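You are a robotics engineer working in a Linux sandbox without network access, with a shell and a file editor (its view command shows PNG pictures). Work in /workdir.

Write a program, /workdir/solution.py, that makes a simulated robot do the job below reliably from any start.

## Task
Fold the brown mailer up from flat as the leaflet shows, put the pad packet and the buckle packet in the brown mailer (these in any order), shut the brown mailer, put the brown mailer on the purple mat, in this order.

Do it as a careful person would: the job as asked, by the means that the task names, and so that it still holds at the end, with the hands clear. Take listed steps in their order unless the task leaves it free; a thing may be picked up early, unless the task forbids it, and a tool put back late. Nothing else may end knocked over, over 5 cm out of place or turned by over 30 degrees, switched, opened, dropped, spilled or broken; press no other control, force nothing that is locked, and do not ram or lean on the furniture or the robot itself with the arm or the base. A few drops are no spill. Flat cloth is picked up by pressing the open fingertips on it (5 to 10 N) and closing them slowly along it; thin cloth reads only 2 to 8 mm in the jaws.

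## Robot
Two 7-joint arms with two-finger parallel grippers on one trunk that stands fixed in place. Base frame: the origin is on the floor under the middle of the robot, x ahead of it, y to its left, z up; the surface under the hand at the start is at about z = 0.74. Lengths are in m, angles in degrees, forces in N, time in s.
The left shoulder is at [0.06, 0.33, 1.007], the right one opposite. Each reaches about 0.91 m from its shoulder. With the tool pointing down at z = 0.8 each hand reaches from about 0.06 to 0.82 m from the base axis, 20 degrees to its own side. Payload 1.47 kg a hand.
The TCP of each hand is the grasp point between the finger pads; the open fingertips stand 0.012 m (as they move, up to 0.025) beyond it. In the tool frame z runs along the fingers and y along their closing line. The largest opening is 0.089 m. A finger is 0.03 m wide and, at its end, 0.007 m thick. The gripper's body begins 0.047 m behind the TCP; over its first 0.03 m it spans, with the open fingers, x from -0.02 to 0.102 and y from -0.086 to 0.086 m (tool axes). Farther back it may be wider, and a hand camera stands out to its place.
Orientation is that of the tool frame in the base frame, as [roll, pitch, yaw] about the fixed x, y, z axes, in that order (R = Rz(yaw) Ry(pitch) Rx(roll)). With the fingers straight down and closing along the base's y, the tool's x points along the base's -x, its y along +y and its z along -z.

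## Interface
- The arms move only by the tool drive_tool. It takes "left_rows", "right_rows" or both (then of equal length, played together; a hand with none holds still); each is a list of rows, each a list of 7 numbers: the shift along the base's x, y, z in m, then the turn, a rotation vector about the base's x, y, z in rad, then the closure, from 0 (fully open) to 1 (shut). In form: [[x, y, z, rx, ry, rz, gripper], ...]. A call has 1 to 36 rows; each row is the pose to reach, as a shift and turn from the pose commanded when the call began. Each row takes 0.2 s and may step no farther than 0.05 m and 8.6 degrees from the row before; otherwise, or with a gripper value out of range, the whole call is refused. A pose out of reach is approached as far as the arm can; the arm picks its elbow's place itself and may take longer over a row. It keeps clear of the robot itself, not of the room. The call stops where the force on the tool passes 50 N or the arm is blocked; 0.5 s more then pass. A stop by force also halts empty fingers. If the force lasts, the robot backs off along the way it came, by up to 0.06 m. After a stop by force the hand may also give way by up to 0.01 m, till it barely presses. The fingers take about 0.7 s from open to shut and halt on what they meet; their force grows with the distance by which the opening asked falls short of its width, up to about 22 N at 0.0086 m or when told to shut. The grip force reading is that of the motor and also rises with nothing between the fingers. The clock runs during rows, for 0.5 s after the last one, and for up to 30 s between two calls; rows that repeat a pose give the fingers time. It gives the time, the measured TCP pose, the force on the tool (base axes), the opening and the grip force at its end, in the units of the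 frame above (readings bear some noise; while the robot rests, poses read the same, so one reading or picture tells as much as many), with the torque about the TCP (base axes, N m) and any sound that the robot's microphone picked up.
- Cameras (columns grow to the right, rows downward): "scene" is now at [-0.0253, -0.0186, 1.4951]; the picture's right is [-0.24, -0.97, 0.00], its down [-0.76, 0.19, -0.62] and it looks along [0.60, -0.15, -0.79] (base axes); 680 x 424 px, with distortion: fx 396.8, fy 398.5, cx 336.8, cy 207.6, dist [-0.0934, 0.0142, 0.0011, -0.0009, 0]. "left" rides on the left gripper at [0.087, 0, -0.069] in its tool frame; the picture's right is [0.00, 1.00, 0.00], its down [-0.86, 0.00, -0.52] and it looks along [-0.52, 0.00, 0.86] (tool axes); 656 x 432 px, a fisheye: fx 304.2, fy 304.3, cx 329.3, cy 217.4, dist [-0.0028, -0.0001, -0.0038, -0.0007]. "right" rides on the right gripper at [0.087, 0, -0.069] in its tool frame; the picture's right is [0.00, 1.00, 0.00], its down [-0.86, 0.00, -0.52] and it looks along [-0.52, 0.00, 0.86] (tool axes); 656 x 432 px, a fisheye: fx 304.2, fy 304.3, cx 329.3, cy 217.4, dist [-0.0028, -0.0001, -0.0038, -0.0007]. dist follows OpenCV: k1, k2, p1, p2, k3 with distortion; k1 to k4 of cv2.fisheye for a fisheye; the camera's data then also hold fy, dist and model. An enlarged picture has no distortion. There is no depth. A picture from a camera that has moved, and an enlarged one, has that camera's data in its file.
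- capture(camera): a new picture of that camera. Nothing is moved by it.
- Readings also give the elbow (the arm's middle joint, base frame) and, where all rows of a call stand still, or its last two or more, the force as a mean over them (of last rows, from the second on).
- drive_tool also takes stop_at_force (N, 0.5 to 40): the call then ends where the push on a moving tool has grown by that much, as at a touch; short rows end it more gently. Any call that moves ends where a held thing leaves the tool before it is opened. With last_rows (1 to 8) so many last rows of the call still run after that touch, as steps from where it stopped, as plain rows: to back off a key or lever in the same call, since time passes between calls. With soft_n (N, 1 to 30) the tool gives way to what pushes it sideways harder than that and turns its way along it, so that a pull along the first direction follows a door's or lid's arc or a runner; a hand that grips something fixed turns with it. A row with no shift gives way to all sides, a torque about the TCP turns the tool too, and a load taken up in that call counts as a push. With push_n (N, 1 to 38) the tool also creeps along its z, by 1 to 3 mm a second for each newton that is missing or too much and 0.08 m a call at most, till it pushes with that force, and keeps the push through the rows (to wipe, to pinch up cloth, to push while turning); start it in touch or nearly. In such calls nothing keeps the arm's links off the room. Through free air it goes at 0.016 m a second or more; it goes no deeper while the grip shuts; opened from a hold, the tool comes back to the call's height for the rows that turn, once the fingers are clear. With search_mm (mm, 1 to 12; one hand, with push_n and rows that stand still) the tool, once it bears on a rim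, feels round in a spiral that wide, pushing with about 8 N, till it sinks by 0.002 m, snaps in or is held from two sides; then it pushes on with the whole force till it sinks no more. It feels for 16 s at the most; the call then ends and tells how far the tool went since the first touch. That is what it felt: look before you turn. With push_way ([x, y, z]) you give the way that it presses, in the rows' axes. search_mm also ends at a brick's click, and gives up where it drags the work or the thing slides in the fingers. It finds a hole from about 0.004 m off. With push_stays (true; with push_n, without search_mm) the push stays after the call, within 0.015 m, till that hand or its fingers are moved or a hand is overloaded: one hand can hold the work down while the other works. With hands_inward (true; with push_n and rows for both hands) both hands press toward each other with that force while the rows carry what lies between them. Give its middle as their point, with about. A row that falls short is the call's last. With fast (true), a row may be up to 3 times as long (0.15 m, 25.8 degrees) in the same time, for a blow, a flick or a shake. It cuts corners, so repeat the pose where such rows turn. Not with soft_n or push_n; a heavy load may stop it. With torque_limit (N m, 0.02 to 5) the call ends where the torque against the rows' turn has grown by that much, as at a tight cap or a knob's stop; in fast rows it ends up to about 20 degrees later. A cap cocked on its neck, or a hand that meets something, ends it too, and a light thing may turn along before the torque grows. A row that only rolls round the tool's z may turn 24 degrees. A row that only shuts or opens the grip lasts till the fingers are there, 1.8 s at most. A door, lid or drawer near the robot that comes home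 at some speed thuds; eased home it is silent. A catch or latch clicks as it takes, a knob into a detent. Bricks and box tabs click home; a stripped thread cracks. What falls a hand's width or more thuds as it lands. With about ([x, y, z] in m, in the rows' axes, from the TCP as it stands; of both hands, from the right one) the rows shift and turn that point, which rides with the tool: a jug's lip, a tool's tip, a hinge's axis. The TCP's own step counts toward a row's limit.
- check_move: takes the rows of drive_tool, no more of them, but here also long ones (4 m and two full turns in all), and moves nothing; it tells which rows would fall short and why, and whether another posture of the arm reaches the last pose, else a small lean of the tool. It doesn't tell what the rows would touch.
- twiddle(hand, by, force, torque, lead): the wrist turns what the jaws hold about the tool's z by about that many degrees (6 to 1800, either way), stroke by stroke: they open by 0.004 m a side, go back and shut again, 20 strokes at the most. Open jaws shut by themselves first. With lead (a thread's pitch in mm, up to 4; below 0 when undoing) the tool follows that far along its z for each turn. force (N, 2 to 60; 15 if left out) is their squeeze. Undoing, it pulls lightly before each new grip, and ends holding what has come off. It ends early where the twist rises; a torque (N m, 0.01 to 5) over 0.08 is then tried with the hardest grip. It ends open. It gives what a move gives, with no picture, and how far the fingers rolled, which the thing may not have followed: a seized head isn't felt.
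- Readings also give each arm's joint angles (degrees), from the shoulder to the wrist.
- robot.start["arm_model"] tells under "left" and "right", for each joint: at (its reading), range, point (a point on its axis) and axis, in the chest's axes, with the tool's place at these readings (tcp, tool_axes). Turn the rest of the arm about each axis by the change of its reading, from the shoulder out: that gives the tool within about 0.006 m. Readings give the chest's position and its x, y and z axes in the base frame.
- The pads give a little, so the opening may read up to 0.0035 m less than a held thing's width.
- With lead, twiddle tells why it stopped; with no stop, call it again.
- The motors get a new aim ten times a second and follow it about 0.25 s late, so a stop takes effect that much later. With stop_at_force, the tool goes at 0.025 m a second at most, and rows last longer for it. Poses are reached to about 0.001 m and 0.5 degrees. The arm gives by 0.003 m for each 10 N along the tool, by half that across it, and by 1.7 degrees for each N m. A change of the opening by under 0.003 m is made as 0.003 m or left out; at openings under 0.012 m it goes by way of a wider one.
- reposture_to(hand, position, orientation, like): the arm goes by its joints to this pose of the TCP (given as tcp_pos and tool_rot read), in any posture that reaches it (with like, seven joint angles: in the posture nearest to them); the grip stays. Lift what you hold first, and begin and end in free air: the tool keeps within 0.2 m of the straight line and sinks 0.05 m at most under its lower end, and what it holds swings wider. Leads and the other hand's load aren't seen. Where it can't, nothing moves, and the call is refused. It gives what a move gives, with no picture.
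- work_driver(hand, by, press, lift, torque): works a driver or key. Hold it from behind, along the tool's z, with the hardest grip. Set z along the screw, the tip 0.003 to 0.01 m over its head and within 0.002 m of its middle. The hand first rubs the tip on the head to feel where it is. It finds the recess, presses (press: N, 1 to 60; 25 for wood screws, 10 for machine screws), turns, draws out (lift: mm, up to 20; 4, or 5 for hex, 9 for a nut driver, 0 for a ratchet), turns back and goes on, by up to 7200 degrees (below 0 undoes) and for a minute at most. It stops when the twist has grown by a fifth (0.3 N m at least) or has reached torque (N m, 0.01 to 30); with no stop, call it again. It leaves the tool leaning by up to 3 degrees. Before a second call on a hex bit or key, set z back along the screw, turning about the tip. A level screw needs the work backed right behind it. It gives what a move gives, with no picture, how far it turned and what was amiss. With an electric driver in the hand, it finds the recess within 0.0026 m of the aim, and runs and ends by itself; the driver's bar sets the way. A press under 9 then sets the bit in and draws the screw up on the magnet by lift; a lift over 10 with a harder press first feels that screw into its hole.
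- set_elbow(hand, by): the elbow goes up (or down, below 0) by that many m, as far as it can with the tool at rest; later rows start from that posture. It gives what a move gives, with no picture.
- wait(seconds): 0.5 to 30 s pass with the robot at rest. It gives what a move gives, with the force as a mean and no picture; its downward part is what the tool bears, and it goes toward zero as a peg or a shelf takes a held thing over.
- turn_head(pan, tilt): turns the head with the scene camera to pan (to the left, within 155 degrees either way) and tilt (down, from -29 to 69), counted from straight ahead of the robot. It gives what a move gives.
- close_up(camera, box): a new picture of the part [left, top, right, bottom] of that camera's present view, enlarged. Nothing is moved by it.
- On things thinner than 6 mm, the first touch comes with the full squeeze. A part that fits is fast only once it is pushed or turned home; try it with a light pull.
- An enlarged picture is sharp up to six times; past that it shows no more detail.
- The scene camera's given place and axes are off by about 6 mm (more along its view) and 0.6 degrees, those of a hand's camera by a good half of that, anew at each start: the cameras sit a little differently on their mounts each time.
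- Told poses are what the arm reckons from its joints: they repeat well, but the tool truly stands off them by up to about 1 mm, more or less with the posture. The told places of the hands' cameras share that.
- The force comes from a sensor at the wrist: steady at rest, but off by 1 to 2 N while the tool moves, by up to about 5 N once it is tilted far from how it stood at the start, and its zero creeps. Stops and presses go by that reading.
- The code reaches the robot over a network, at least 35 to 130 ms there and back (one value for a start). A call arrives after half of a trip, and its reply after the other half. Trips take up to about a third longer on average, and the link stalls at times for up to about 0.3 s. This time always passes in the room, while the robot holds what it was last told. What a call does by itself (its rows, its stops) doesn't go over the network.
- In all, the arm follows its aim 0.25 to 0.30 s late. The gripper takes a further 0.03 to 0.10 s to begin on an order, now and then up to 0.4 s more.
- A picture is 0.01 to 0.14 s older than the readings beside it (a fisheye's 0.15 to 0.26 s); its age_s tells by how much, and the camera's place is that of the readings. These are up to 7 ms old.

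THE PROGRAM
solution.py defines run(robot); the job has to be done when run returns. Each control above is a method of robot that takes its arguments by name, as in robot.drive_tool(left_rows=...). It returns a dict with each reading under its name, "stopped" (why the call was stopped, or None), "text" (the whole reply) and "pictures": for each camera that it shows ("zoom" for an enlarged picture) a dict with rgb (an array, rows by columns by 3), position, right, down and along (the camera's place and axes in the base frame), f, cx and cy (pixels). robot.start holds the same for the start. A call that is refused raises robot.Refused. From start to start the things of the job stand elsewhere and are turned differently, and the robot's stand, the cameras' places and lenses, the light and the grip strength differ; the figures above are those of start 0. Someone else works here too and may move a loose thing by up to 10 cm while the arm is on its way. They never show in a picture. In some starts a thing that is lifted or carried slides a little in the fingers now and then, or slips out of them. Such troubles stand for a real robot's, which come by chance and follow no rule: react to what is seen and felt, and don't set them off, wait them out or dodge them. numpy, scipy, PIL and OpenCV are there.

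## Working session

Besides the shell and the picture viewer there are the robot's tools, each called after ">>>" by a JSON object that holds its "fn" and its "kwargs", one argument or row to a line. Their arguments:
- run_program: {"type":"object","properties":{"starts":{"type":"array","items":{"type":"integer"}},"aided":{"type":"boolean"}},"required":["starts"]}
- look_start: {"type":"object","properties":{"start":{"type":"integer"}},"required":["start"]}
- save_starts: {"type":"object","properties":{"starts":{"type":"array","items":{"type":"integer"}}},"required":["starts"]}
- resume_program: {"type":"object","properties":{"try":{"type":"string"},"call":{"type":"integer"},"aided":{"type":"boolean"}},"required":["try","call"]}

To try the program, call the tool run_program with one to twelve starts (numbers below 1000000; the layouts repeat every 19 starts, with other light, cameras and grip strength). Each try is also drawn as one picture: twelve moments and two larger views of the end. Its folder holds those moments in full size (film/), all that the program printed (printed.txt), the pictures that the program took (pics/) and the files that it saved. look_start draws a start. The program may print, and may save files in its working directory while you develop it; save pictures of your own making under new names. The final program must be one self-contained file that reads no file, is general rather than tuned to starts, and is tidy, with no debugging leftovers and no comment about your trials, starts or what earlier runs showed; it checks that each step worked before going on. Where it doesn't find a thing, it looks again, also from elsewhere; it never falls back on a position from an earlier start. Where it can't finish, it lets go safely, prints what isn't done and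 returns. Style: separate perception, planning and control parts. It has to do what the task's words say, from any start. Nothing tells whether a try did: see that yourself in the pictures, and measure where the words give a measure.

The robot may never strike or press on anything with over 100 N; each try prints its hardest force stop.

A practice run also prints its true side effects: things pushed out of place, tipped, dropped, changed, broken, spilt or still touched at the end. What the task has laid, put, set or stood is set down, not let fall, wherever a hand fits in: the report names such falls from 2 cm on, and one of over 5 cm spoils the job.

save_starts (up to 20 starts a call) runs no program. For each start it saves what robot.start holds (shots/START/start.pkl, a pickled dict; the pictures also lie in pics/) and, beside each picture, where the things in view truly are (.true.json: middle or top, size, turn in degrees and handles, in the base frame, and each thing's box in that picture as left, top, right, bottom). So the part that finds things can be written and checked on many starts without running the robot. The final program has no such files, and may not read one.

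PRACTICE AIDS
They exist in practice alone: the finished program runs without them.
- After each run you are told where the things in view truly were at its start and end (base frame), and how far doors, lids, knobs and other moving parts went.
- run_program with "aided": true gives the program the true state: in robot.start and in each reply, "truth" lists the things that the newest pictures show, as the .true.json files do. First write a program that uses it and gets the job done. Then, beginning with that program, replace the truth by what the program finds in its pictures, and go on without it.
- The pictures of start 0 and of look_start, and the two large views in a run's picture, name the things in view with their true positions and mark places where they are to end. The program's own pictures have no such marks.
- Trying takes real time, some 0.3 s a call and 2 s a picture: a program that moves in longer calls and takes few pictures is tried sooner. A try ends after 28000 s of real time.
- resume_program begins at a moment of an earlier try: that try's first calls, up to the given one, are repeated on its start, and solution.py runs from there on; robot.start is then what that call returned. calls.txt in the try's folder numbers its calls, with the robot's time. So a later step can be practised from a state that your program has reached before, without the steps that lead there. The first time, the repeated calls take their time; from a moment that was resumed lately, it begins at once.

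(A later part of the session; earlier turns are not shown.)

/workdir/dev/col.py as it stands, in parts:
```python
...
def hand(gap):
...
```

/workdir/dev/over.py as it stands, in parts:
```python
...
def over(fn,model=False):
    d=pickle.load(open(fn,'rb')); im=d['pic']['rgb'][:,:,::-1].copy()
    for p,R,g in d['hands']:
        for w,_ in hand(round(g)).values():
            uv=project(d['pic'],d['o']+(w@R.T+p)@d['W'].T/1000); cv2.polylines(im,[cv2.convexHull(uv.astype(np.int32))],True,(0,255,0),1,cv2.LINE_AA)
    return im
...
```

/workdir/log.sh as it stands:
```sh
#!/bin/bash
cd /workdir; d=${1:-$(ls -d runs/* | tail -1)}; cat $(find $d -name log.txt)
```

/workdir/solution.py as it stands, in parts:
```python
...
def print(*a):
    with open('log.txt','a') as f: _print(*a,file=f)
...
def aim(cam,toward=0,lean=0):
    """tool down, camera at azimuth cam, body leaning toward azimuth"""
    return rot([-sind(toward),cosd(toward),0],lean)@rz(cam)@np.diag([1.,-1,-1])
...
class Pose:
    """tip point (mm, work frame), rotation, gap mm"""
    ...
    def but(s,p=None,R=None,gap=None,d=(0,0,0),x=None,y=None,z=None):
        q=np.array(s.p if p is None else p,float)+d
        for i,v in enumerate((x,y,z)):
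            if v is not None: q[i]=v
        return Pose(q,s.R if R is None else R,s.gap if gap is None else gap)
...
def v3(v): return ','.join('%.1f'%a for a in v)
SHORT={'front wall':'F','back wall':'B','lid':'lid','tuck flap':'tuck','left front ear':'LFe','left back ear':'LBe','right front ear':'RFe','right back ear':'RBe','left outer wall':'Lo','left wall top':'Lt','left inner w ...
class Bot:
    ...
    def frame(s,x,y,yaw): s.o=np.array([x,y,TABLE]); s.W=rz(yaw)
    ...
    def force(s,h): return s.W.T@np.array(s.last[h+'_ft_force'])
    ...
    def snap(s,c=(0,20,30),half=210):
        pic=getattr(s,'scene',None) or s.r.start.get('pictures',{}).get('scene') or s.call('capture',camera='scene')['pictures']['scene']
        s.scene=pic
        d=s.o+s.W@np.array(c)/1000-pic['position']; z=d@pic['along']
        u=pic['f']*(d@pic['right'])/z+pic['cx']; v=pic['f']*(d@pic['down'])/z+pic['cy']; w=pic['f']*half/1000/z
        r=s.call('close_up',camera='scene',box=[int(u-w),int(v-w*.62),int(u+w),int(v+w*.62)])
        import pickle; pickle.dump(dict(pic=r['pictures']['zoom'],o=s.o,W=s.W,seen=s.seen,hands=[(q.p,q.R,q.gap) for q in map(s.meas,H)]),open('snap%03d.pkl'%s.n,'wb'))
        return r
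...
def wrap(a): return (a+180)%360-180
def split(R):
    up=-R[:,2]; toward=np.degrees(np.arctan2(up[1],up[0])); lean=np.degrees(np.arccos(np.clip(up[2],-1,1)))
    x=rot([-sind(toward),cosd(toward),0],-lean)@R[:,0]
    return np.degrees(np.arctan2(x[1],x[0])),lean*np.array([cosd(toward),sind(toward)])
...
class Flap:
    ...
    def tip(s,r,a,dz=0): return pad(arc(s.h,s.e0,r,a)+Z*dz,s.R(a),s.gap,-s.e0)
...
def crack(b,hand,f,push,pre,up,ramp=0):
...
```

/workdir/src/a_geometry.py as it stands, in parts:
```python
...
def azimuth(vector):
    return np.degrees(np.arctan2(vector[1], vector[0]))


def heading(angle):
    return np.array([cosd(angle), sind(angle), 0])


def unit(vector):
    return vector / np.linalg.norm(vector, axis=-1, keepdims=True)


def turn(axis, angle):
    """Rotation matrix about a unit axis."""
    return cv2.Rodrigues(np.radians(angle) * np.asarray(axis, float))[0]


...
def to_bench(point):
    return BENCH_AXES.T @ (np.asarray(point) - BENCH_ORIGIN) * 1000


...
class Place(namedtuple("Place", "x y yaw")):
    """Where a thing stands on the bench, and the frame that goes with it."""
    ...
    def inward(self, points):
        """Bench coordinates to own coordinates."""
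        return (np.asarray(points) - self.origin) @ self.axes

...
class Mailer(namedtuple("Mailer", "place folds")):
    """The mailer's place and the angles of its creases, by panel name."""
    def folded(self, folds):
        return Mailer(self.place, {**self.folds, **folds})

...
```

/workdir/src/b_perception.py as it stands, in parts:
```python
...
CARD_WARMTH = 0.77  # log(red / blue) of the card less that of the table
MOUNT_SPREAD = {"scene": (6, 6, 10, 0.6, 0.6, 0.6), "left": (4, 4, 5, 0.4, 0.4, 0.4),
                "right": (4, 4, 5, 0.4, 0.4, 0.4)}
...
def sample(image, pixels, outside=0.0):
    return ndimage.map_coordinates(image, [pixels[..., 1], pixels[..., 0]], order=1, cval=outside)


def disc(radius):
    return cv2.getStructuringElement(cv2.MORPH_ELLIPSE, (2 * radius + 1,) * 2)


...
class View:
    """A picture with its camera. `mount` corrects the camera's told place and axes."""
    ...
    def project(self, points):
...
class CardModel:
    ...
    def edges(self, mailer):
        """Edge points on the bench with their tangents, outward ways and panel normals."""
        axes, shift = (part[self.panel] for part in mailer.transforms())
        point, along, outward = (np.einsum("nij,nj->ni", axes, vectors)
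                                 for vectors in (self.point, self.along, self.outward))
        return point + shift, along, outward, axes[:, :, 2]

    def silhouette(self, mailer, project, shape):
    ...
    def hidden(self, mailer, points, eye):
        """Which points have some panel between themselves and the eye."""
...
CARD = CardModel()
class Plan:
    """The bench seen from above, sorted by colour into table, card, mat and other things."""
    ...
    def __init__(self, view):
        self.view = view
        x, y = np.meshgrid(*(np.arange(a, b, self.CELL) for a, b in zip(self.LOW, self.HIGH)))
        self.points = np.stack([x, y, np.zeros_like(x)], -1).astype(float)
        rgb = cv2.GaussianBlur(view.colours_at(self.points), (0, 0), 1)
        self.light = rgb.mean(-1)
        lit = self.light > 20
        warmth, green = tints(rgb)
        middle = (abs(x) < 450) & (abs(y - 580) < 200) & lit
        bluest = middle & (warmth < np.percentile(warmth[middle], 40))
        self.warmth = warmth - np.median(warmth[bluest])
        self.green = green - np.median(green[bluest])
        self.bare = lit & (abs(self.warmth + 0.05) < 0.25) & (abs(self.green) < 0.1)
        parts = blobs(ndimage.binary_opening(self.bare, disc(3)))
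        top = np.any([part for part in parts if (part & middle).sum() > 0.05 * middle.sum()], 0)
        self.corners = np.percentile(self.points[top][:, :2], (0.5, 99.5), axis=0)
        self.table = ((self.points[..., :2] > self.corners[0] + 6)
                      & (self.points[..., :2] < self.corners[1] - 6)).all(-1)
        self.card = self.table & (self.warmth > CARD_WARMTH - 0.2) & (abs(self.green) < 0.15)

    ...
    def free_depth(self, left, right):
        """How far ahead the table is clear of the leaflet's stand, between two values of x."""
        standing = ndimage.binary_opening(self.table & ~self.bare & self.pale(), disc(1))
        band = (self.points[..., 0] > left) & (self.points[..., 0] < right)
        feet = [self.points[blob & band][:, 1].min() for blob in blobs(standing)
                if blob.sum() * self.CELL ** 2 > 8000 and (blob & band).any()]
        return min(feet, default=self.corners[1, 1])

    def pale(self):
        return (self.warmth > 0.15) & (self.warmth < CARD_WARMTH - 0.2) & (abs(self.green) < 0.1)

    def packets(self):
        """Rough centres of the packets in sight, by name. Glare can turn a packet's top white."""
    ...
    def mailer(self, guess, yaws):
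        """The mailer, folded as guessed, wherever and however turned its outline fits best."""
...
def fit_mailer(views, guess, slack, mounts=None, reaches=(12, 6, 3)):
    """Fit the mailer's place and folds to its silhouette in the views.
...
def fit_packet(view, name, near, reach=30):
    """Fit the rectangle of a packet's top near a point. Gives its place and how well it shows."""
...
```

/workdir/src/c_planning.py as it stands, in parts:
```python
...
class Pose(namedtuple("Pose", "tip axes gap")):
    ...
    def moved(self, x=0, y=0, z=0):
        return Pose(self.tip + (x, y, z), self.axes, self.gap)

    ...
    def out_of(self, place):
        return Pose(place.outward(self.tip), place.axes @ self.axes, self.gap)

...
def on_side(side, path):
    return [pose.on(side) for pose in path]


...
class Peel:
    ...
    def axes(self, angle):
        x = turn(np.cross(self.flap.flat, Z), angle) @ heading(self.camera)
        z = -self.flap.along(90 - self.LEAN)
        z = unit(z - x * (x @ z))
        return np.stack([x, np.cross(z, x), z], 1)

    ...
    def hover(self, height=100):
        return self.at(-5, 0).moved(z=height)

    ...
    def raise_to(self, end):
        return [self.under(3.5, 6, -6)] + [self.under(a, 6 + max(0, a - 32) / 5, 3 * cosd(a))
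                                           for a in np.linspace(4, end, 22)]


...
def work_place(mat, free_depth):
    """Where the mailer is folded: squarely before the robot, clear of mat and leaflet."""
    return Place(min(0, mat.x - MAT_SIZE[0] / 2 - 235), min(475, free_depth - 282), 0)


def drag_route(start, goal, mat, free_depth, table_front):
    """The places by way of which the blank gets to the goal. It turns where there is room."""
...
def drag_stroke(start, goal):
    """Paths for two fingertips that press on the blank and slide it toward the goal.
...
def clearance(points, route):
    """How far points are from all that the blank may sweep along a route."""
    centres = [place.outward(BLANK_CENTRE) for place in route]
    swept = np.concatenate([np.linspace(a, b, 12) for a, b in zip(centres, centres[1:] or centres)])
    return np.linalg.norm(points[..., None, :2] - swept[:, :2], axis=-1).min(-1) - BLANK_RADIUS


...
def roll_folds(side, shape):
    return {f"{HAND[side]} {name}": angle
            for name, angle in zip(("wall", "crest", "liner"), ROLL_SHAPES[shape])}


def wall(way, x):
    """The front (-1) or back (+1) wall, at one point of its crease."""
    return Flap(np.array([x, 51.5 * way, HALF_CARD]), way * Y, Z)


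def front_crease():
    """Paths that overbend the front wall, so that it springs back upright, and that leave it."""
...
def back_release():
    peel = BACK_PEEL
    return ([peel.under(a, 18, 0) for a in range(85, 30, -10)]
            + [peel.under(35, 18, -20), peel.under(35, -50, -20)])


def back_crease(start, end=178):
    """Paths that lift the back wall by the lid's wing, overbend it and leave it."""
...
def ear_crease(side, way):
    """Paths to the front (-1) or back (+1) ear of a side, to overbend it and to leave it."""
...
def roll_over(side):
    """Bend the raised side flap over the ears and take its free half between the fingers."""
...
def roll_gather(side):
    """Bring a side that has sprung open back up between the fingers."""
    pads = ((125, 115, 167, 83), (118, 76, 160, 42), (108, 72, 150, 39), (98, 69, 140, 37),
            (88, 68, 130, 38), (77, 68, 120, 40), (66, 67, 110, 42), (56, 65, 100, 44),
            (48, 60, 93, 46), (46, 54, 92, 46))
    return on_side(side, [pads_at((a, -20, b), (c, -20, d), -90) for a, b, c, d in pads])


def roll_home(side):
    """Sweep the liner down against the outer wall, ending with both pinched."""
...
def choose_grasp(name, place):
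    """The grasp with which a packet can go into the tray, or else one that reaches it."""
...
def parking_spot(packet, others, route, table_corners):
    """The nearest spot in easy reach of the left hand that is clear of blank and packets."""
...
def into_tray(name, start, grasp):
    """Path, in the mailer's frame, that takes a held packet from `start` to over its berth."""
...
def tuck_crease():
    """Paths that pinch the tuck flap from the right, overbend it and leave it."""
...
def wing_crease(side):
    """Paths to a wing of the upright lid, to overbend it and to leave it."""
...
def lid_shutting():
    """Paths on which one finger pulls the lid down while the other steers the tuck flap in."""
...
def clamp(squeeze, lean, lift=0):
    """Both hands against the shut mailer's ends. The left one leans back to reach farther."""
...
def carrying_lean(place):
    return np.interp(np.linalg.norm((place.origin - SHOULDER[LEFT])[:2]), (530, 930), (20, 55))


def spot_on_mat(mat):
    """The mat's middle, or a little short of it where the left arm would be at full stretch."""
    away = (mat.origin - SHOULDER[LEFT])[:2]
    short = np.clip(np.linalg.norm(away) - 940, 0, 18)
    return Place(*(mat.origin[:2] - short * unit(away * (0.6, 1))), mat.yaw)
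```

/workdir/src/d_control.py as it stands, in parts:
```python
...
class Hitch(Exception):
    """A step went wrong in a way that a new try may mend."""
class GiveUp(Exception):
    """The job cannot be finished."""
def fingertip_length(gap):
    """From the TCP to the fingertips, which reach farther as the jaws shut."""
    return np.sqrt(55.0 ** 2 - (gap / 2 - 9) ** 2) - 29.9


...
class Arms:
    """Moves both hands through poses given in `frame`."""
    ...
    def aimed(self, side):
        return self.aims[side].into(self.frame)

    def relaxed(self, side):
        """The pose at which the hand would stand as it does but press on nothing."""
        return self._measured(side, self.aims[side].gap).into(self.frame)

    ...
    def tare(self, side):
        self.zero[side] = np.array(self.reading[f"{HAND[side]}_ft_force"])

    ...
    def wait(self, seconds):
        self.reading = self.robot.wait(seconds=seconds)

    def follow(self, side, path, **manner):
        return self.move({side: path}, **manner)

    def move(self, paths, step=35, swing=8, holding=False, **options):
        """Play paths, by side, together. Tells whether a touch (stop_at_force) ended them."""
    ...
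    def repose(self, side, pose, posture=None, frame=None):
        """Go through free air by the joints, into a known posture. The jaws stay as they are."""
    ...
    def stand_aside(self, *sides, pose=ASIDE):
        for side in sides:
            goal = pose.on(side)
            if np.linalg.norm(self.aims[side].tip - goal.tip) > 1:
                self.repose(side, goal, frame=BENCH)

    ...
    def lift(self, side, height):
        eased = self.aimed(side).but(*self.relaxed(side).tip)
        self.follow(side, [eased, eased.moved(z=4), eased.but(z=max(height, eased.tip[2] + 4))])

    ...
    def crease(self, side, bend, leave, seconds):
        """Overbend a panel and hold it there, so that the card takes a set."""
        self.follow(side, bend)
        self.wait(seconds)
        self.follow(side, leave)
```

```bash
cd /workdir/src; cat >> b_perception.py <<'E'
class Evidence:
    """Weighs shapes of the mailer against a view, by its silhouette and its dark cut edges."""

    def __init__(self, view, table_warmth):
        self.view = view
        warmth = view.warmth - table_warmth
        self.card, self.bare = warmth > CARD_WARMTH - 0.15, warmth < 0.15
        light = cv2.GaussianBlur(np.log(view.rgb.astype(np.float32).mean(-1) + 4), (0, 0), 0.7)
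        dark = cv2.morphologyEx(light, cv2.MORPH_BLACKHAT, disc(4))
        self.dashes = cv2.GaussianBlur(np.minimum(dark, 0.5), (0, 0), 1.5)

    def _silhouette(self, mailer):
        return CARD.silhouette(mailer, self.view.project, self.card.shape)

    def misfit(self, mailer):
        """The share of the silhouette that shows table, or that card spills over."""
        inside = self._silhouette(mailer)
        around = cv2.dilate(inside, disc(15)) > inside
        return (self.bare[inside > 0].sum() + self.card[around].sum()) / max(inside.sum(), 1)

    def score(self, mailer):
        inside = self._silhouette(mailer) > 0
        point, along, outward, _ = CARD.edges(mailer)
        facing = CARD.is_cut & ((outward * unit(self.view.eye - point)).sum(1) > 0.3)
        facing[facing] = ~CARD.hidden(mailer, (point + 2 * outward)[facing], self.view.eye)
        dashes = np.mean([sample(self.dashes, self.view.project((point + k * along)[facing]))
                          for k in (-1.7, 0, 1.7)], 0)
        return ((int(self.card[inside].sum()) - int(self.bare[inside].sum())) / 400
                + (dashes - 0.08).sum())

    def likeliest(self, mailer, options):
        """The key of the folds, among some options, that explain the view best."""
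        return max(options, key=lambda key: self.score(mailer.folded(options[key])))


class Eyes:
    """Takes the pictures and keeps track of the mailer and of the cameras' true mounts."""

    HEAD_POSES = ((0, 52), (20, 58), (-20, 58), (0, 44))

    def __init__(self, robot):
        self.robot = robot
        self.mounts = {camera: np.zeros(6) for camera in MOUNT_SPREAD}
        self.mailer = Mailer(Place(0, 500, 0), {})
        self.plan = self.evidence = None

    def view(self, camera):
        picture = self.robot.capture(camera=camera)["pictures"][camera]
        return View(picture, camera, self.mounts[camera])

    def zoom(self, points, margin=45):
        """An enlarged scene view of the points."""
        scene = self.plan.view
        pixels = scene.project(np.concatenate([points + margin * way for way in (X, -X, Y, -Y)]))
        size = np.array(scene.rgb.shape[1::-1])
        half = size / 2 * min(1, (np.ptp(pixels, axis=0) / size).max())
        middle = np.clip((pixels.min(0) + pixels.max(0)) / 2, half, size - half)
        box = np.r_[middle - half, middle + half].round().astype(int).tolist()
        picture = self.robot.close_up(camera="scene", box=box)["pictures"]["zoom"]
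        return View(picture, "scene", self.mounts["scene"])

    def survey(self):
        self.plan = Plan(self.view("scene"))
        return self.plan

    def search(self, finder):
        """Apply a finder to the bench's plan, turning the head until it gives something."""
        found = finder(self.survey())
        if found is None:
            for pan, tilt in self.HEAD_POSES[1:]:
                self.robot.turn_head(pan=pan, tilt=tilt)
                found = finder(self.survey())
                if found is not None:
                    break
            self.face_bench()
            self.survey()
        return found

    def face_bench(self):
        pan, tilt = self.HEAD_POSES[0]
        self.robot.turn_head(pan=pan, tilt=tilt)

    def _slack(self):
        return {name: 1 if abs(angle) < 5 else 15 if "ear" in name else 4
                for name, angle in self.mailer.folds.items()}

    def find_mailer(self, plan):
        """Look for the mailer all over the bench. Gives its place, or None."""
        rough = plan.mailer(self.mailer, range(-180, 180, 6))
        rough = plan.mailer(rough, rough.place.yaw + np.arange(-8, 9, 2))
        fitted, _ = fit_mailer([plan.view], rough, self._slack(), reaches=(5, 3))
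        if Evidence(plan.view, plan.table_warmth).misfit(fitted) > 0.3:
            return None
        self.mailer = Mailer(fitted.place, self.mailer.folds)
        return fitted.place

    def inspect(self):
        """Take a close look at where the mailer is thought to be."""
        corners = [(x, y, 0) for x in (-170, 170) for y in (-80, 150)]
        points = np.r_[CARD.edges(self.mailer)[0], self.mailer.place.outward(corners)]
        self.evidence = Evidence(self.zoom(points), self.plan.table_warmth)

    def track(self):
        """Refine the mailer's place from the last close look. Tells whether it was there."""
        fitted, seen = fit_mailer([self.evidence.view], self.mailer, self._slack())
        if seen < 0.2 or self.evidence.misfit(fitted) > 0.05:
            return False
        self.mailer = Mailer(fitted.place, self.mailer.folds)
        return True

    def assume(self, folds):
        self.mailer = self.mailer.folded(folds)

    def read(self, options):
        """Choose among named sets of folds by the last close look, and take the choice over."""
        choice = self.evidence.likeliest(self.mailer, options)
        self.assume(options[choice])
        return choice

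    def read_fold(self, name, low, high, step=3):
        return self.read({angle: {name: angle} for angle in range(low, high + 1, step)})

    def calibrate(self, hand_views):
        """Find how the cameras truly sit, from their views of the flat blank."""
        self.inspect()
        self.mailer, seen = fit_mailer([self.evidence.view, *hand_views], self.mailer, {},
                                       self.mounts, reaches=(30, 16, 8, 4, 3))
        return seen > 0.4


E
python3 - <<'E'
s=open('b_perception.py').read()
s=s.replace("""        self.warmth = warmth - np.median(warmth[bluest])
""","""        self.table_warmth = np.median(warmth[bluest])
        self.warmth = warmth - self.table_warmth
""")
s=s.replace("self.table & ~self.bare & self.pale(), disc(1))","self.table & self.pale() & (self.light > 90), disc(1))")
open('b_perception.py','w').write(s)
E
cat > e_job.py <<'E'
# ================================================================================================
# The job
# ================================================================================================

class Job:
    """The steps of the job, each checked by eye or by feel and tried again where it failed."""

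    def __init__(self, robot):
        self.arms, self.eyes = Arms(robot), Eyes(robot)
        self.route = []
        self.steps = [
            ("lay the blank out", self.lay_out),
            ("fold the front wall up", self.fold_front),
            ("fold the back wall up", self.fold_back),
            ("fold the right ears in", lambda: self.fold_ears(RIGHT)),
            ("roll the right wall over", lambda: self.roll_side(RIGHT)),
            ("fold the left ears in", lambda: self.fold_ears(LEFT)),
            ("roll the left wall over", lambda: self.roll_side(LEFT)),
            ("lock the left wall", lambda: self.lock_side(LEFT)),
            ("lock the right wall", lambda: self.lock_side(RIGHT)),
            ("put the buckle packet in", lambda: self.pack("buckle")),
            ("put the pad packet in", lambda: self.pack("pad")),
            ("fold the tuck flap", self.fold_tuck),
            ("fold the right wing", lambda: self.fold_wing(RIGHT)),
            ("fold the left wing", lambda: self.fold_wing(LEFT)),
            ("shut the lid", self.shut),
            ("put the mailer on the mat", self.dispatch),
        ]
        self.holder = None

    def run(self):
        while self.steps:
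            self.attempt(self.steps[0][1])
            self.steps.pop(0)

    def attempt(self, step, tries=4):
        for tries_left in reversed(range(tries)):
            try:
                return step()
            except Hitch as hitch:
                if not tries_left:
                    raise GiveUp(hitch) from hitch
                self.withdraw()

    def withdraw(self):
        """Let go of whatever is held and take both hands out of the way."""
        arms = self.arms
        self.holder = None
        for side in HAND:
            if arms.aimed(side).tip[2] < 150:
                eased = arms.relaxed(side).but(gap=min(max(arms.gap(side) + 12, 25), FULL_GAP))
                arms.follow(side, [eased] * 3 + [eased.moved(*-90 * eased.axes[:, 2])])
        arms.stand_aside(*HAND)

    # --- Looking --------------------------------------------------------------------------------

    def find(self, what, finder):
        found = self.eyes.search(finder)
        if found is None:
            raise Hitch(f"the {what} is not in sight")
        return found

    def locate(self):
        """Look at the mailer and take its frame for the moves to come."""
        self.eyes.inspect()
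        if not self.eyes.track():
            self.withdraw()
            self.find("mailer", self.eyes.find_mailer)
            raise Hitch("the mailer is not where it was")
        self.arms.frame = self.eyes.mailer.place

    def fold(self, name):
        return self.eyes.mailer.folds.get(name, 0)

    # --- Holding --------------------------------------------------------------------------------

    def hold_down(self, spot, force):
        """Press the card on the table with the left hand."""
        arms = self.arms
        self.let_go()
        arms.repose(LEFT, spot.moved(-70, -10, 130))
        self.locate()
        arms.follow(LEFT, [spot.moved(z=80)])
        arms.press(LEFT, spot, force)
        self.holder = LEFT, spot

    def hold_wall(self, side, grip):
        """Pinch a finished side wall."""
        arms = self.arms
        if self.holder and self.holder[0] == side and self.holder[1] is grip:
            return
        self.let_go()
        above = grip.but(gap=30).moved(*-75 * grip.axes[:, 2])
        arms.repose(side, above.moved(80, 0, 20).on(side), LEANING_POSTURE)
        self.locate()
        closing = [grip.but(gap=gap) for gap in (30, 14, 0, 0, 0)]
        arms.follow(side, on_side(side, [above, *closing, grip.moved(z=-4)]))
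        if not 7.5 < arms.gap(side) < 12:
            raise Hitch("the wall is not between the fingers")
        self.holder = side, grip

    def let_go(self):
        """Take the holding hand off the mailer and out of the way."""
        if not self.holder:
            return
        (side, spot), self.holder = self.holder, None
        arms = self.arms
        if spot is WALL_GRIP or spot is WALL_PINCH:
            eased = arms.aimed(side).but(z=arms.relaxed(side).tip[2])
            opened = eased.but(gap=30)
            arms.follow(side, [eased, *[opened] * 3, opened.moved(*-75 * eased.axes[:, 2])])
        else:
            arms.lift(side, 85)
        arms.follow(side, [arms.aimed(side).but(x=170 * side, z=120).moved(y=-15)])
        arms.stand_aside(side)

    # --- Laying the blank out -------------------------------------------------------------------

    def lay_out(self):
        arms, eyes = self.arms, self.eyes
        arms.stand_aside(*HAND, pose=OUT_OF_VIEW)
        eyes.face_bench()
        start = self.find("blank", eyes.find_mailer)
        mat = self.find("mat", Plan.mat)
        depth = eyes.plan.free_depth(-200, 160)
        route = drag_route(start, work_place(mat, depth), mat, depth, eyes.plan.corners[0, 1])
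        self.route = [start, *route]
        for name in PACKET_SIZE:
            if clearance(self.find_packet(name), self.route) < 35:
                self.attempt(lambda: self.park(name, self.pick(name)))
        for goal in route:
            self.drag(goal, *((7, 1.5) if goal is route[-1] else (25, 12)))
        self.calibrate()

    def drag(self, goal, distance, angle):
        arms, eyes = self.arms, self.eyes
        arms.frame = BENCH
        for _ in range(12):
            place = eyes.mailer.place
            if place.near(goal, distance, angle):
                return
            paths = drag_stroke(place, goal)
            if arms.aimed(RIGHT).tip[2] > 100:
                for side, path in paths.items():
                    arms.repose(side, path[0].moved(50 * side, 0, 70), LEANING_POSTURE)
                paths = {side: path[:1] for side, path in paths.items()}
            arms.move(paths)
            self.find("blank", eyes.find_mailer)
        raise Hitch("the blank does not slide")

    def calibrate(self):
        arms, eyes = self.arms, self.eyes
        arms.frame, views = eyes.mailer.place, []
        for side in HAND:
            arms.repose(side, CALIBRATION_POSES[0].on(side))
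        first, last = CALIBRATION_POSES
        for path in ([first], [Pose((first.tip + last.tip) / 2, aim(155)), last]):
            arms.move({side: on_side(side, path + path[-1:] * 2) for side in HAND},
                      swing=16, fast=True)
            views += [eyes.view(camera) for camera in HAND.values()]
        arms.stand_aside(*HAND)
        if not eyes.calibrate(views):
            raise Hitch("the cameras do not agree on the blank")
        eyes.assume(dict.fromkeys(list(PANELS)[1:], 0))
        arms.frame = eyes.mailer.place

    # --- Folding the tray -----------------------------------------------------------------------

    def fold_front(self):
        arms, eyes = self.arms, self.eyes
        self.hold_down(FRONT_HOLD, 30)
        self.locate()
        arms.repose(RIGHT, FRONT_PEEL.hover().moved(x=90))
        if self.fold("front") < 12:
            arms.crack(RIGHT, FRONT_PEEL)
        else:
            arms.follow(RIGHT, [FRONT_PEEL.hover().moved(x=35)])
        arms.crease(RIGHT, *front_crease(), seconds=4)
        arms.stand_aside(RIGHT)
        self.let_go()
        eyes.inspect()
        angle = eyes.read({a: {"front": a, **{f"{word} front ear": -30 * (a > 60)
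                                              for word in HAND.values()}}
                           for a in range(0, 111, 3)})
        if angle < 70:
            raise Hitch("the front wall does not stand")

    def fold_back(self):
        arms, eyes = self.arms, self.eyes
        if self.fold("back") < 25:
            self.hold_down(BACK_HOLD, 20)
            self.locate()
            arms.repose(RIGHT, BACK_PEEL.hover().moved(x=60, y=-40))
            arms.crack(RIGHT, BACK_PEEL)
            arms.follow(RIGHT, BACK_PEEL.raise_to(95))
            arms.follow(RIGHT, back_release())
            eyes.assume({"back": 39})
            arms.lift(LEFT, 90)
            arms.follow(LEFT, [FLAP_HOLD.moved(z=90)])
            arms.press(LEFT, FLAP_HOLD, 25)
            self.holder = LEFT, FLAP_HOLD
        else:
            self.hold_down(FLAP_HOLD, 25)
            arms.repose(RIGHT, Pose((220, 60, 190), aim(0)))
        arms.crease(RIGHT, *back_crease(min(self.fold("back") - 3, 70)), seconds=4)
        arms.stand_aside(RIGHT)
        self.let_go()
        eyes.inspect()
        angle = eyes.read({a: {"back": a, **{f"{word} back ear": -30 * (a > 60)
                                             for word in HAND.values()}}
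                           for a in range(0, 111, 2)})
        eyes.read_fold("front", 60, 100, 2)
        if angle < 84:
            raise Hitch("the back wall does not stand")

    def hold_for(self, side):
        """Steady the tray while the hand of a side builds that side."""
        if side == LEFT:
            self.hold_wall(RIGHT, WALL_PINCH)
        elif self.fold("left wall") > 80:
            self.hold_wall(LEFT, WALL_PINCH)
        elif not self.holder:
            self.hold_down(FLOOR_HOLD, 18)

    def fold_ears(self, side):
        arms, eyes = self.arms, self.eyes
        ears = {1: f"{HAND[side]} back ear", -1: f"{HAND[side]} front ear"}
        self.hold_for(side)
        self.locate()
        for way, name in ears.items():
            if self.fold(name) < 75:
                come, bend, leave = ear_crease(side, way)
                arms.crease(side, come + bend, leave, seconds=3.5)
        arms.stand_aside(side)
        eyes.assume(dict.fromkeys(ears.values(), 92))
        eyes.inspect()
        eyes.read_fold("back", 64, 100, 2)
        eyes.read_fold("front", 64, 100, 2)
        if min([eyes.read_fold(name, -40, 120, 4) for name in ears.values()]) < 75:
            raise Hitch("an ear does not stay folded")

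    def read_side(self, side):
        self.eyes.inspect()
        return self.eyes.read({shape: roll_folds(side, shape) for shape in ROLL_SHAPES})

    def roll_side(self, side):
        arms, peel = self.arms, SIDE_PEEL[side]
        shape = self.read_side(side)
        if shape in ("rolled", "seated"):
            return
        self.hold_for(side)
        self.locate()
        if shape == "sprung":
            arms.follow(side, roll_gather(side))
        else:
            arms.follow(side, [peel.hover()])
            if shape == "flat":
                arms.crack(side, peel)
            arms.follow(side, peel.raise_to(100) + roll_over(side))
        arms.follow(side, roll_home(side))
        if not 7.5 < arms.gap(side) < 12:
            raise Hitch("the side wall did not close")
        self.eyes.assume(roll_folds(side, "rolled"))
        arms.follow(side, [arms.aimed(side).moved(z=-6)])
        if side == LEFT:
            self.holder = LEFT, WALL_PINCH
        self.let_go()
        self.holder = RIGHT, WALL_PINCH

    def lock_side(self, side):
        """Press on a rolled wall's crest, so that its tab goes home in the floor."""
        arms, pose = self.arms, CREST_PRESS.on(side)
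        if self.holder and self.holder[0] == side:
            self.let_go()
        self.roll_side(side)
        self.locate()
        arms.follow(side, [pose.but(z=100), pose])
        arms.tare(side)
        for height in range(64, 46, -3):
            arms.follow(side, [pose.but(z=height)])
            if arms.force(side)[2] > 14:
                break
        arms.wait(2)
        crest = arms.relaxed(side).tip[2]
        arms.follow(side, [pose.but(z=62), pose.but(z=100), pose.but(x=170 * side, z=120)])
        arms.stand_aside(side)
        if not 57 < crest < 63:
            raise Hitch("the side wall did not lock")
        self.eyes.assume({**roll_folds(side, "seated"), "front": 90, "back": 90})

    # --- Handling the packets -------------------------------------------------------------------

    def find_packet(self, name):
        self.arms.stand_aside(LEFT, pose=OUT_OF_VIEW)
        return self.find(f"{name} packet", lambda plan: plan.packets().get(name))

    def pick(self, name):
        """Take a packet in the left hand and lift it off the table. Gives the grasp."""
        arms, eyes = self.arms, self.eyes
        arms.frame = BENCH
        near = self.find_packet(name)
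        place, _ = fit_packet(eyes.plan.view, name, near)
        grasp = choose_grasp(name, place)
        spot = grasp.pose(place.x, place.y)
        overhead = spot.moved(*(-60 * heading(grasp.camera) * (grasp.lean > 0)) + 60 * Z)
        arms.repose(LEFT, overhead.moved(z=30))
        for pose in (overhead, spot.moved(z=35)):
            if pose is not overhead:
                pose = grasp.pose(place.x, place.y).moved(z=35)
            arms.follow(LEFT, [pose.but(gap=min(grasp.width + 26, FULL_GAP))] * 3)
            seen, score = fit_packet(eyes.view("left"), name, place)
            if score < 0.5:
                raise Hitch(f"the {name} packet is not where it was")
            if pose is overhead:
                place = seen
                grasp = grasp._replace(camera=grasp.camera + wrap(seen.yaw - grasp.camera, 90))
        spot = grasp.pose(place.x, place.y)
        if arms.follow(LEFT, [spot.but(gap=arms.aimed(LEFT).gap)], step=5, stop_at_force=8):
            raise Hitch("a finger came down on something")
        arms.follow(LEFT, [spot.but(gap=grasp.width - 10)] * 5)
        arms.follow(LEFT, [arms.aimed(LEFT).moved(z=z) for z in (8, 24)], holding=True)
        if abs(arms.gap(LEFT) - grasp.width) > 5:
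            raise Hitch(f"the {name} packet is not in the fingers")
        return grasp

    def set_down(self, pose):
        """Lower the held packet to a pose, or until it bears, and let go of it."""
        arms = self.arms
        pose = pose.but(gap=arms.aimed(LEFT).gap)
        arms.follow(LEFT, [pose], step=5, holding=True, stop_at_force=5)
        if arms.aimed(LEFT).tip[2] > pose.tip[2] + 12:
            raise Hitch("the packet came down on something")
        opened = arms.aimed(LEFT).but(gap=arms.gap(LEFT) + 8)
        arms.follow(LEFT, [opened] * 4 + [opened.moved(z=20), opened.moved(z=85)])

    def park(self, name, grasp):
        """Put a held packet down out of the blank's way."""
        arms, plan = self.arms, self.eyes.plan
        others = [centre for other, centre in plan.packets().items() if other != name]
        x, y, _ = parking_spot(arms.aimed(LEFT).tip, others, self.route, plan.corners)
        arms.follow(LEFT, [arms.aimed(LEFT).but(x, y)], step=25, holding=True)
        self.set_down(grasp.pose(x, y))

    def pack(self, name):
        arms = self.arms
        grasp = self.pick(name)
        if grasp.lean != GRASP_LEAN or grasp.width != PACKET_SIZE[name][1]:
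            self.park(name, grasp)
            grasp = self.pick(name)
        self.locate()
        path, berth = into_tray(name, arms.aimed(LEFT), grasp)
        arms.follow(LEFT, [pose.but(gap=arms.aimed(LEFT).gap) for pose in path],
                    step=25, holding=True)
        self.set_down(berth)
        arms.follow(LEFT, [arms.aimed(LEFT).but(x=-170, z=120)])
        arms.stand_aside(LEFT, pose=OUT_OF_VIEW)
        self.locate()

    # --- Shutting and carrying ------------------------------------------------------------------

    def fold_tuck(self):
        arms = self.arms
        self.hold_wall(LEFT, WALL_GRIP)
        self.locate()
        come, bend, leave = tuck_crease()
        arms.repose(RIGHT, come[0].moved(x=30), TUCK_POSTURE)
        arms.follow(RIGHT, come)
        arms.crease(RIGHT, bend, leave, seconds=4)
        arms.stand_aside(RIGHT)
        self.eyes.inspect()
        if self.eyes.read_fold("tuck", 0, 100, 4) < 55:
            raise Hitch("the tuck flap does not stay folded")

    def fold_wing(self, side):
        arms = self.arms
        self.hold_wall(-side, WALL_GRIP)
        self.locate()
        come, bend, leave = wing_crease(side)
        arms.repose(side, come[0], WING_POSTURE)
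        arms.crease(side, come + bend, leave, seconds=4)
        arms.stand_aside(side)
        self.eyes.inspect()
        if self.eyes.read_fold(f"{HAND[side]} wing", 0, 120, 4) < 78:
            raise Hitch("the wing does not stay folded")

    def shut(self):
        arms, eyes = self.arms, self.eyes
        self.let_go()
        come, steer, press = lid_shutting()
        arms.repose(RIGHT, CREST_HOLD.moved(80, -10, 60))
        self.locate()
        arms.follow(RIGHT, [CREST_HOLD.moved(*shift) for shift in (
            (30, -10, 50), (5, 0, 12), (0, 0, 3), (0, 0, 0), (0, 0, -3), (0, -1, -6))])
        self.holder = RIGHT, CREST_HOLD
        arms.repose(LEFT, come[0])
        arms.follow(LEFT, come)
        arms.follow(LEFT, steer + press, step=10)
        arms.wait(3)
        arms.follow(LEFT, [press[-1].moved(z=10), press[-1].moved(z=50),
                           press[-1].but(x=-170, z=130)])
        arms.stand_aside(LEFT)
        self.let_go()
        eyes.assume({"tuck": 90})
        eyes.inspect()
        if eyes.read_fold("lid", 0, 93) < 84:
            raise Hitch("the lid does not stay shut")

    def dispatch(self):
        arms, eyes = self.arms, self.eyes
        arms.stand_aside(RIGHT, pose=OUT_OF_VIEW)
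        goal = spot_on_mat(self.find("mat", Plan.mat))
        start_lean, end_lean = carrying_lean(eyes.mailer.place), carrying_lean(goal)
        for side, pose in clamp(-40, start_lean, 60).items():
            arms.repose(side, pose, LEANING_POSTURE if side == LEFT else None)
        self.locate()
        start = arms.frame

        def both(pairs):
            arms.move({side: [pair[side] for pair in pairs] for side in HAND}, step=20)

        both([clamp(-12, start_lean)])
        arms.tare(RIGHT)
        both([clamp(squeeze, start_lean) for squeeze in (-2, 4.5, 4.5)])
        if arms.force(RIGHT)[0] < 3:
            raise Hitch("the hands do not bear on the mailer")
        both([clamp(4.5, start_lean, lift) for lift in (3, 8, 14)])
        arms.frame = BENCH
        both([{side: pose.out_of(Place(*(1 - s) * np.array(start) + s * np.array(goal)))
               for side, pose in clamp(4.5, start_lean + s * (end_lean - start_lean), 14).items()}
              for s in np.linspace(0, 1, 13)[1:]])
        arms.frame = goal
        eyes.mailer = Mailer(goal, eyes.mailer.folds)
        both([clamp(squeeze, end_lean, lift) for squeeze, lift in (
            (4.5, 8), (4.5, 4), (4.5, 1), (4.5, 1), (0, 1), (-4, 1), (-14, 1), (-25, 100))])
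        arms.stand_aside(*HAND, pose=OUT_OF_VIEW)
        self.locate()
        if not arms.frame.near(self.find("mat", Plan.mat), 30, 10):
            raise Hitch("the mailer is not on the mat")


def run(robot):
    job = Job(robot)
    try:
        job.run()
    except (GiveUp, Hitch, robot.Refused) as trouble:
        print(f"Stopped: {trouble}. Not done: {', '.join(what for what, _ in job.steps)}.")
        try:
            job.withdraw()
        except (Hitch, robot.Refused) as trouble:
            print(f"The hands could not be taken clear: {trouble}.")
E
cat > /workdir/dev/wrap.py <<'E'


# ---------------- dev wrapper ----------------
import pickle as _pk, time as _t, traceback as _tb, sys as _sys
CFG=dict(stop=None,verbose=1,resume=None,tries=4,truth=False,hook=None)
def log(*a):
    with open('log.txt','a') as f: print(*a,file=f)
TN={'front wall':'front','back wall':'back','lid':'lid','tuck flap':'tuck'}
for _w in ('left','right'):
    TN.update({f'{_w} outer wall':f'{_w} wall',f'{_w} wall top':f'{_w} crest',f'{_w} inner wall':f'{_w} liner',f'{_w} lid wing':f'{_w} wing',f'{_w} front ear':f'{_w} front ear',f'{_w} back ear':f'{_w} back ear'})
def short(n): return ''.join(w[0] for w in n.split()).upper()+('g' if 'wing' in n else '') if ' ' in n else n[:4]
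def v3(v): return ','.join('%.1f'%a for a in v)
def tplace(t):
    p=to_bench(t.get('centre',t.get('top'))); return Place(p[0],p[1],wrap(t['yaw']+90))
def true_mailer(T):
    if 'brown mailer' not in T: return None
    c=tplace(T['brown mailer']); folds={v:T['brown mailer '+k]['now'] for k,v in TN.items() if 'brown mailer '+k in T}
    ax=[T['brown mailer '+k]['axis'] for k in ('front wall','back wall','left outer wall','right outer wall','lid','tuck flap') if 'brown mailer '+k in T]
    yaw=c.yaw+np.mean([0]+[wrap(azimuth(a)-c.yaw,90) for a in ax])
    piv={'front wall':(0,-51.5,0),'back wall':(0,51.5,0),'left outer wall':(-88.2,0,0),'right outer wall':(88.2,0,0)}
    o=np.mean([c.origin]+[to_bench(T['brown mailer '+k]['pivot'])-turn(Z,yaw)@v for k,v in piv.items() if 'brown mailer '+k in T],0)
    return Mailer(Place(o[0],o[1],yaw),folds)
class Spy:
    def __init__(s,r): s.r=r; s.n=0; s.start=r.start; s.Refused=r.Refused; s.T={t['name']:t for t in r.start.get('truth') or []}; s.all=dict(s.T); s.seen={}; s.time=0; s.job=None
    def __getattr__(s,name):
        def f(**k):
            r=getattr(s.r,name)(**k); s.n+=1; s.time=r.get('time',s.time)
            if r.get('truth'): s.T={t['name']:t for t in r['truth']}; s.all.update(s.T)
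            ex=[l[:170] for l in r['text'].split('\n') if not l.startswith(('left_','right_','chest','head','truth','time','right j','left j'))]
            if name in('drive_tool','reposture_to','wait'):
                o=''; m=true_mailer(s.T)
                if m:
                    ch={n:a for n,a in m.folds.items() if abs(a-s.seen.get(n,0))>1.5}; s.seen.update(ch)
                    o=' '.join('%s=%.0f'%(short(n),a) for n,a in ch.items())
                    if not m.place.near(s.seen.get('P',BENCH),1.5,.7): s.seen['P']=m.place; o+=' box '+v3(m.place)
                    if s.T['brown mailer']['tilt']>1: o+=' tilt %d'%s.T['brown mailer']['tilt']
                for n in ('pad packet','buckle packet','purple mat'):
                    if n in s.T and not tplace(s.T[n]).near(s.seen.get(n,BENCH),2,3): s.seen[n]=tplace(s.T[n]); o+=' %s %s z%.0f t%s'%(n[:3],v3(s.seen[n]),to_bench(s.T[n].get('centre',s.T[n].get('top')))[2],s.T[n].get('tilt'))
                hs=[h for h in HAND.values() if h+'_rows' in k or k.get('hand')==h]
                fr=_sys._getframe(1); names=[]
                while fr:
                    if fr.f_code.co_name not in('move','follow','<lambda>','run','attempt','f','<module>','both'): names.append(fr.f_code.co_name)
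                    if fr.f_code.co_name=='attempt': break
                    fr=fr.f_back
                with open('moves.txt','a') as fo: print('#%d'%s.n,'<'.join(names[:2]),' '.join('%s %s g%.1f F%s J%s'%(h[0],v3(s.job.arms.frame.inward(to_bench(r[h+'_tcp_pos'])+fingertip_length(r[h+'_finger_gap']*1000)*(BENCH_AXES.T@Rotation.from_euler('xyz',r[h+'_tool_rot'],degrees=True).as_matrix()[:,2]))),r[h+'_finger_gap']*1000,v3(np.array(r[h+'_ft_force'])@BENCH_AXES),','.join('%.0f'%a for a in r[h+'_joint angles'])) for h in hs),'|',o,file=fo)
                if ex: log('  #%d'%s.n,names[:2],ex)
            return r
        return f
def run(robot):
    spy=Spy(robot); job=Job(spy); spy.job=job; E=job.eyes; t0=_t.time()
    def dump(tag,**k): _pk.dump(dict(place=tuple(E.mailer.place),folds=E.mailer.folds,mounts=E.mounts,T=spy.T,all=spy.all,tw=E.plan.table_warmth if E.plan else 0,step=job.steps[0][0],**k),open('%03d_%s.pkl'%(spy.n,tag),'wb'))
    def after(name,fn):
        old=getattr(E,name)
        def f(*a,**k): r=old(*a,**k); fn(r,*a); return r
        setattr(E,name,f)
    def err(tag):
        m=true_mailer(spy.all); p=E.mailer.place
        log('  #%d %s'%(spy.n,tag),'err '+v3((p.x-m.place.x,p.y-m.place.y,wrap(p.yaw-m.place.yaw))) if m else v3(p))
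        if CFG['truth'] and m: E.mailer=Mailer(m.place,E.mailer.folds)
    after('view',lambda v,*a:dump(v.camera,pic=v.picture)); after('zoom',lambda v,*a:dump('zoom',pic=v.picture))
    after('find_mailer',lambda r,*a:err('find %s'%(r and v3(r)))); after('calibrate',lambda r,*a:err('calib %s'%r))
    oldtrack=E.track
    def track(*a):
        r=oldtrack(*a); err('track' if r else 'TRACK FAIL'); return r or CFG['truth']
    E.track=track
    oldread=E.read
    def read(options):
        c=oldread(options); m=true_mailer(spy.all)
        log('  #%d read'%spy.n,c,{short(n):round(m.folds.get(n,999)) for n in options[c]} if m else list(options[c])[0])
        if CFG['truth']:
            c=min(options,key=lambda k:sum(abs(a-m.folds.get(n,a))*(.1 if 'ear' in n else 1) for n,a in options[k].items())+1e-3*(k!=c)); E.assume(options[c])
        return c
    E.read=read
    oldinit=Hitch.__init__
    def hinit(s,*a): oldinit(s,*a); log('  #%d HITCH'%spy.n,*a)
    Hitch.__init__=hinit
    try:
        if CFG['resume']:
            R=CFG['resume']; E.mailer=Mailer(Place(*R['place']),R['folds']); E.mounts={k:np.array(v) for k,v in R['mounts'].items()}; job.route=[Place(*p) for p in R['route']]
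            job.arms.frame=E.mailer.place; job.arms.aims={s:Pose(a,np.array(b),g) for s,(a,b,g) in R['aims'].items()}
            job.holder=R['holder'] and (R['holder'][0],globals()[R['holder'][1]]); del job.steps[:-R['left']]; E.survey()
        if CFG['hook']: CFG['hook'](job,spy)
        while job.steps:
            what,step=job.steps[0]
            with open('states.txt','a') as f: print(repr(dict(n=spy.n,what=what,left=len(job.steps),place=[float(v) for v in E.mailer.place],folds={k:float(v) for k,v in E.mailer.folds.items()},mounts={k:v.tolist() for k,v in E.mounts.items()},route=[[float(v) for v in p] for p in job.route],aims={s:(p.tip.tolist(),p.axes.tolist(),p.gap) for s,p in job.arms.aims.items()},holder=job.holder and (job.holder[0],[k for k,v in globals().items() if v is job.holder[1]][0]))),file=f)
            if what==CFG['stop']: break
            log('#%d t=%.0f real=%.0f %s'%(spy.n,spy.time,_t.time()-t0,what))
            job.attempt(step,CFG['tries']); job.steps.pop(0)
        log('#%d t=%.0f real=%.0f END'%(spy.n,spy.time,_t.time()-t0))
    except GiveUp as e: log('GIVEUP',e)
    except Exception: log(' | '.join(l.strip()[-110:] for l in _tb.format_exc().split('\n')[3:] if l.strip().startswith('File') or not l.startswith(' ')))
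E
cat > /workdir/mk <<'E'
#!/bin/bash
# mk final | mk "cfg python" [run step]
cd /workdir; cat src/[a-e]_*.py > solution.py
if [ "$1" != final ]; then cat dev/wrap.py >> solution.py; [ -f dev/hook.py ] && cat dev/hook.py >> solution.py; echo "CFG.update($1)" >> solution.py
 if [ -n "$2" ]; then l=$(grep "$3" runs/$2*/states.txt | head -1); echo "CFG.update(resume=$l)" >> solution.py; base=$(cat runs/$2*/base 2>/dev/null || echo 0); echo "resume at call $(( $(echo "$l" | sed "s/{'n': \([0-9]*\).*/\1/") + base ))"; fi
fi; python3 -m py_compile solution.py
E
chmod +x /workdir/mk; cd /workdir; ./mk "truth=True,tries=2"; python3 -c "import solution"
```

```text
(no output)
```

>>> {"fn": "run_program", "kwargs": {
  "starts": [10],
  "aided": true
}}

```text
start 10: the program ran to its end; ended at 71 s after 29 calls; force stops 2, the hardest at 50 N; side effects: spares box is still touched; picture: runs/049_start10/film.png
truly, at the start (base frame, m): brown mailer middle [0.483, 0.019, 0.741], turned -103.0 degrees; pad packet middle [0.728, 0.32, 0.748], turned -75.0 degrees; brown mailer inside top [0.486, 0.018, 0.743], turned -103.0 degrees; buckle packet middle [0.71, 0.427, 0.748], turned -177.0 degrees; purple mat top [0.57, -0.35, 0.742], turned -90.0 degrees; brown mailer right wall top middle [0.449, -0.126, 0.741], turned to -0.0 degrees (shut 90.0, open 0.0); brown mailer right outer wall middle [0.456, -0.095, 0.741], turned to -0.0 degrees (shut 90.0, open 0.0); brown mailer right inner wall middle [0.441, -0.156, 0.741], turned to -0.0 degrees (shut 90.0, open 0.0); brown mailer right front ear middle [0.382, -0.068, 0.741], turned to -0.0 degrees (shut 90.0, open 0.0); brown mailer right back ear middle [0.535, -0.104, 0.741], turned to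 0.0 degrees (shut 90.0, open 0.0); brown mailer front wall middle [0.405, 0.037, 0.741], turned to 0.0 degrees (shut 90.0, open 0.0); brown mailer back wall middle [0.561, 0.0, 0.741], turned to -0.0 degrees (shut 90.0, open 0.0); brown mailer right lid wing middle [0.615, -0.113, 0.741], turned to 0.0 degrees (shut 90.0, open 0.0); lamp box middle [0.46, 0.771, 0.761], turned -3.0 degrees; brown mailer lid middle [0.637, -0.017, 0.741], turned to -0.0 degrees (shut 90.0, open 0.0); pad box middle [0.46, 0.859, 0.756], turned -2.0 degrees
truly, at the end (base frame, m): brown mailer middle [0.335, 0.008, 0.741], turned -95.0 degrees; pad packet middle [0.728, 0.32, 0.748], turned -75.0 degrees; brown mailer inside top [0.339, 0.007, 0.743], turned -95.0 degrees; buckle packet middle [0.71, 0.427, 0.748], turned -177.0 degrees; purple mat top [0.57, -0.35, 0.742], turned -90.0 degrees; brown mailer left outer wall middle [0.345, 0.124, 0.742], turned to 0.2 degrees (shut 90.0, open 0.0); brown mailer right outer wall middle [0.326, -0.109, 0.742], turned to 0.4 degrees (shut 90.0, open 0.0); brown mailer right back ear middle [0.405, -0.106, 0.742], turned to 0.8 degrees (shut 90.0, open 0.0); brown mailer left wall top middle [0.347, 0.156, 0.742], turned to -0.0 degrees (shut 90.0, open 0.0); brown mailer right wall top middle [0.324, -0.141, 0.742], turned to -0.0 degrees (shut 90.0, open 0.0); brown mailer left back ear middle [0.422, 0.108, 0.742], turned to 0.4 degrees (shut 90.0, open 0.0); brown mailer left front ear middle [0.266, 0.121, 0.741], turned to 0.2 degrees (shut 90.0, open 0.0); brown mailer back wall middle [0.415, 0.001, 0.742], turned to -0.1 degrees (shut 90.0, open 0.0); brown mailer right front ear middle [0.249, -0.093, 0.741], turned to 0.2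 degrees (shut 90.0, open 0.0); brown mailer left inner wall middle [0.35, 0.187, 0.742], turned to -0.0 degrees (shut 90.0, open 0.0); brown mailer right inner wall middle [0.321, -0.172, 0.742], turned to -0.0 degrees (shut 90.0, open 0.0)
truly, parts that move: brown mailer right wall top turns from 90 (shut) to 0 (open) degrees: -0 at the start, -0 to -0 on the way, -0 at the end; brown mailer right outer wall turns from 90 (shut) to 0 (open) degrees: -0 at the start, -0 to 0.4 on the way, 0.4 at the end; brown mailer right inner wall turns from 90 (shut) to 0 (open) degrees: -0 at the start, -0 to -0 on the way, -0 at the end; brown mailer right front ear turns from 90 (shut) to 0 (open) degrees: -0 at the start, -0 to 0.2 on the way, 0.2 at the end; brown mailer right back ear turns from 90 (shut) to 0 (open) degrees: 0 at the start, 0 to 0.8 on the way, 0.8 at the end; brown mailer front wall turns from 90 (shut) to 0 (open) degrees: 0 at the start, 0 to 0.1 on the way, 0.1 at the end; brown mailer back wall turns from 90 (shut) to 0 (open) degrees: -0 at the start, -0.1 to -0 on the way, -0.1 at the end; brown mailer right lid wing turns from 90 (shut) to 0 (open) degrees: 0 at the start, 0 to 0 on the way, 0 at the end
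```

```bash
cd /workdir; ./log.sh
```

```text
#0 t=0 real=0 lay the blank out
  #4 find -24.1,492.7,-13.5 err -5.3,10.1,-0.2
  #11 find -24.1,492.5,-13.5 err -5.3,9.9,-0.2
  #13 ['drag', 'lay_out'] ['stops so far: 1, the hardest at 50 N', 'stopped in row 3 (left hand): the force on the tool passed its limit at 50 N (the readings are from after the stop); the commanded pose is now the measured one']
  #13 HITCH stopped in row 3 (left hand): the force on the tool passed its limit at 50 N (the readings are from after the stop); the commanded pose is now the measured one
  #14 ['withdraw'] ['stops so far: 1, the hardest at 50 N']
  #15 ['withdraw'] ['stops so far: 1, the hardest at 50 N']
  #16 ['repose', 'stand_aside'] ['stops so far: 1, the hardest at 50 N']
  #17 ['repose', 'stand_aside'] ['stops so far: 1, the hardest at 50 N']
  #18 ['repose', 'stand_aside'] ['stops so far: 1, the hardest at 50 N']
  #19 ['repose', 'stand_aside'] ['stops so far: 1, the hardest at 50 N']
  #21 find -15.8,387.7,-6.9 err -5.8,9.7,-0.0
  #25 ['repose', 'drag'] ['stops so far: 1, the hardest at 50 N']
  #26 ['repose', 'drag'] ['stops so far: 1, the hardest at 50 N']
  #27 ['drag', 'lay_out'] ['stops so far: 1, the hardest at 50 N']
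  #28 find -16.1,387.9,-6.9 err -6.1,9.9,-0.0
  #29 ['drag', 'lay_out'] ['stops so far: 2, the hardest at 50 N', 'stopped in row 16 (right hand): the force on the tool passed its limit at 50 N (the readings are from after the stop); the commanded pose is now the measured one']
  #29 HITCH stopped in row 16 (right hand): the force on the tool passed its limit at 50 N (the readings are from after the stop); the commanded pose is now the measured one
GIVEUP stopped in row 16 (right hand): the force on the tool passed its limit at 50 N (the readings are from after the stop); the commanded pose is now the measured one
```

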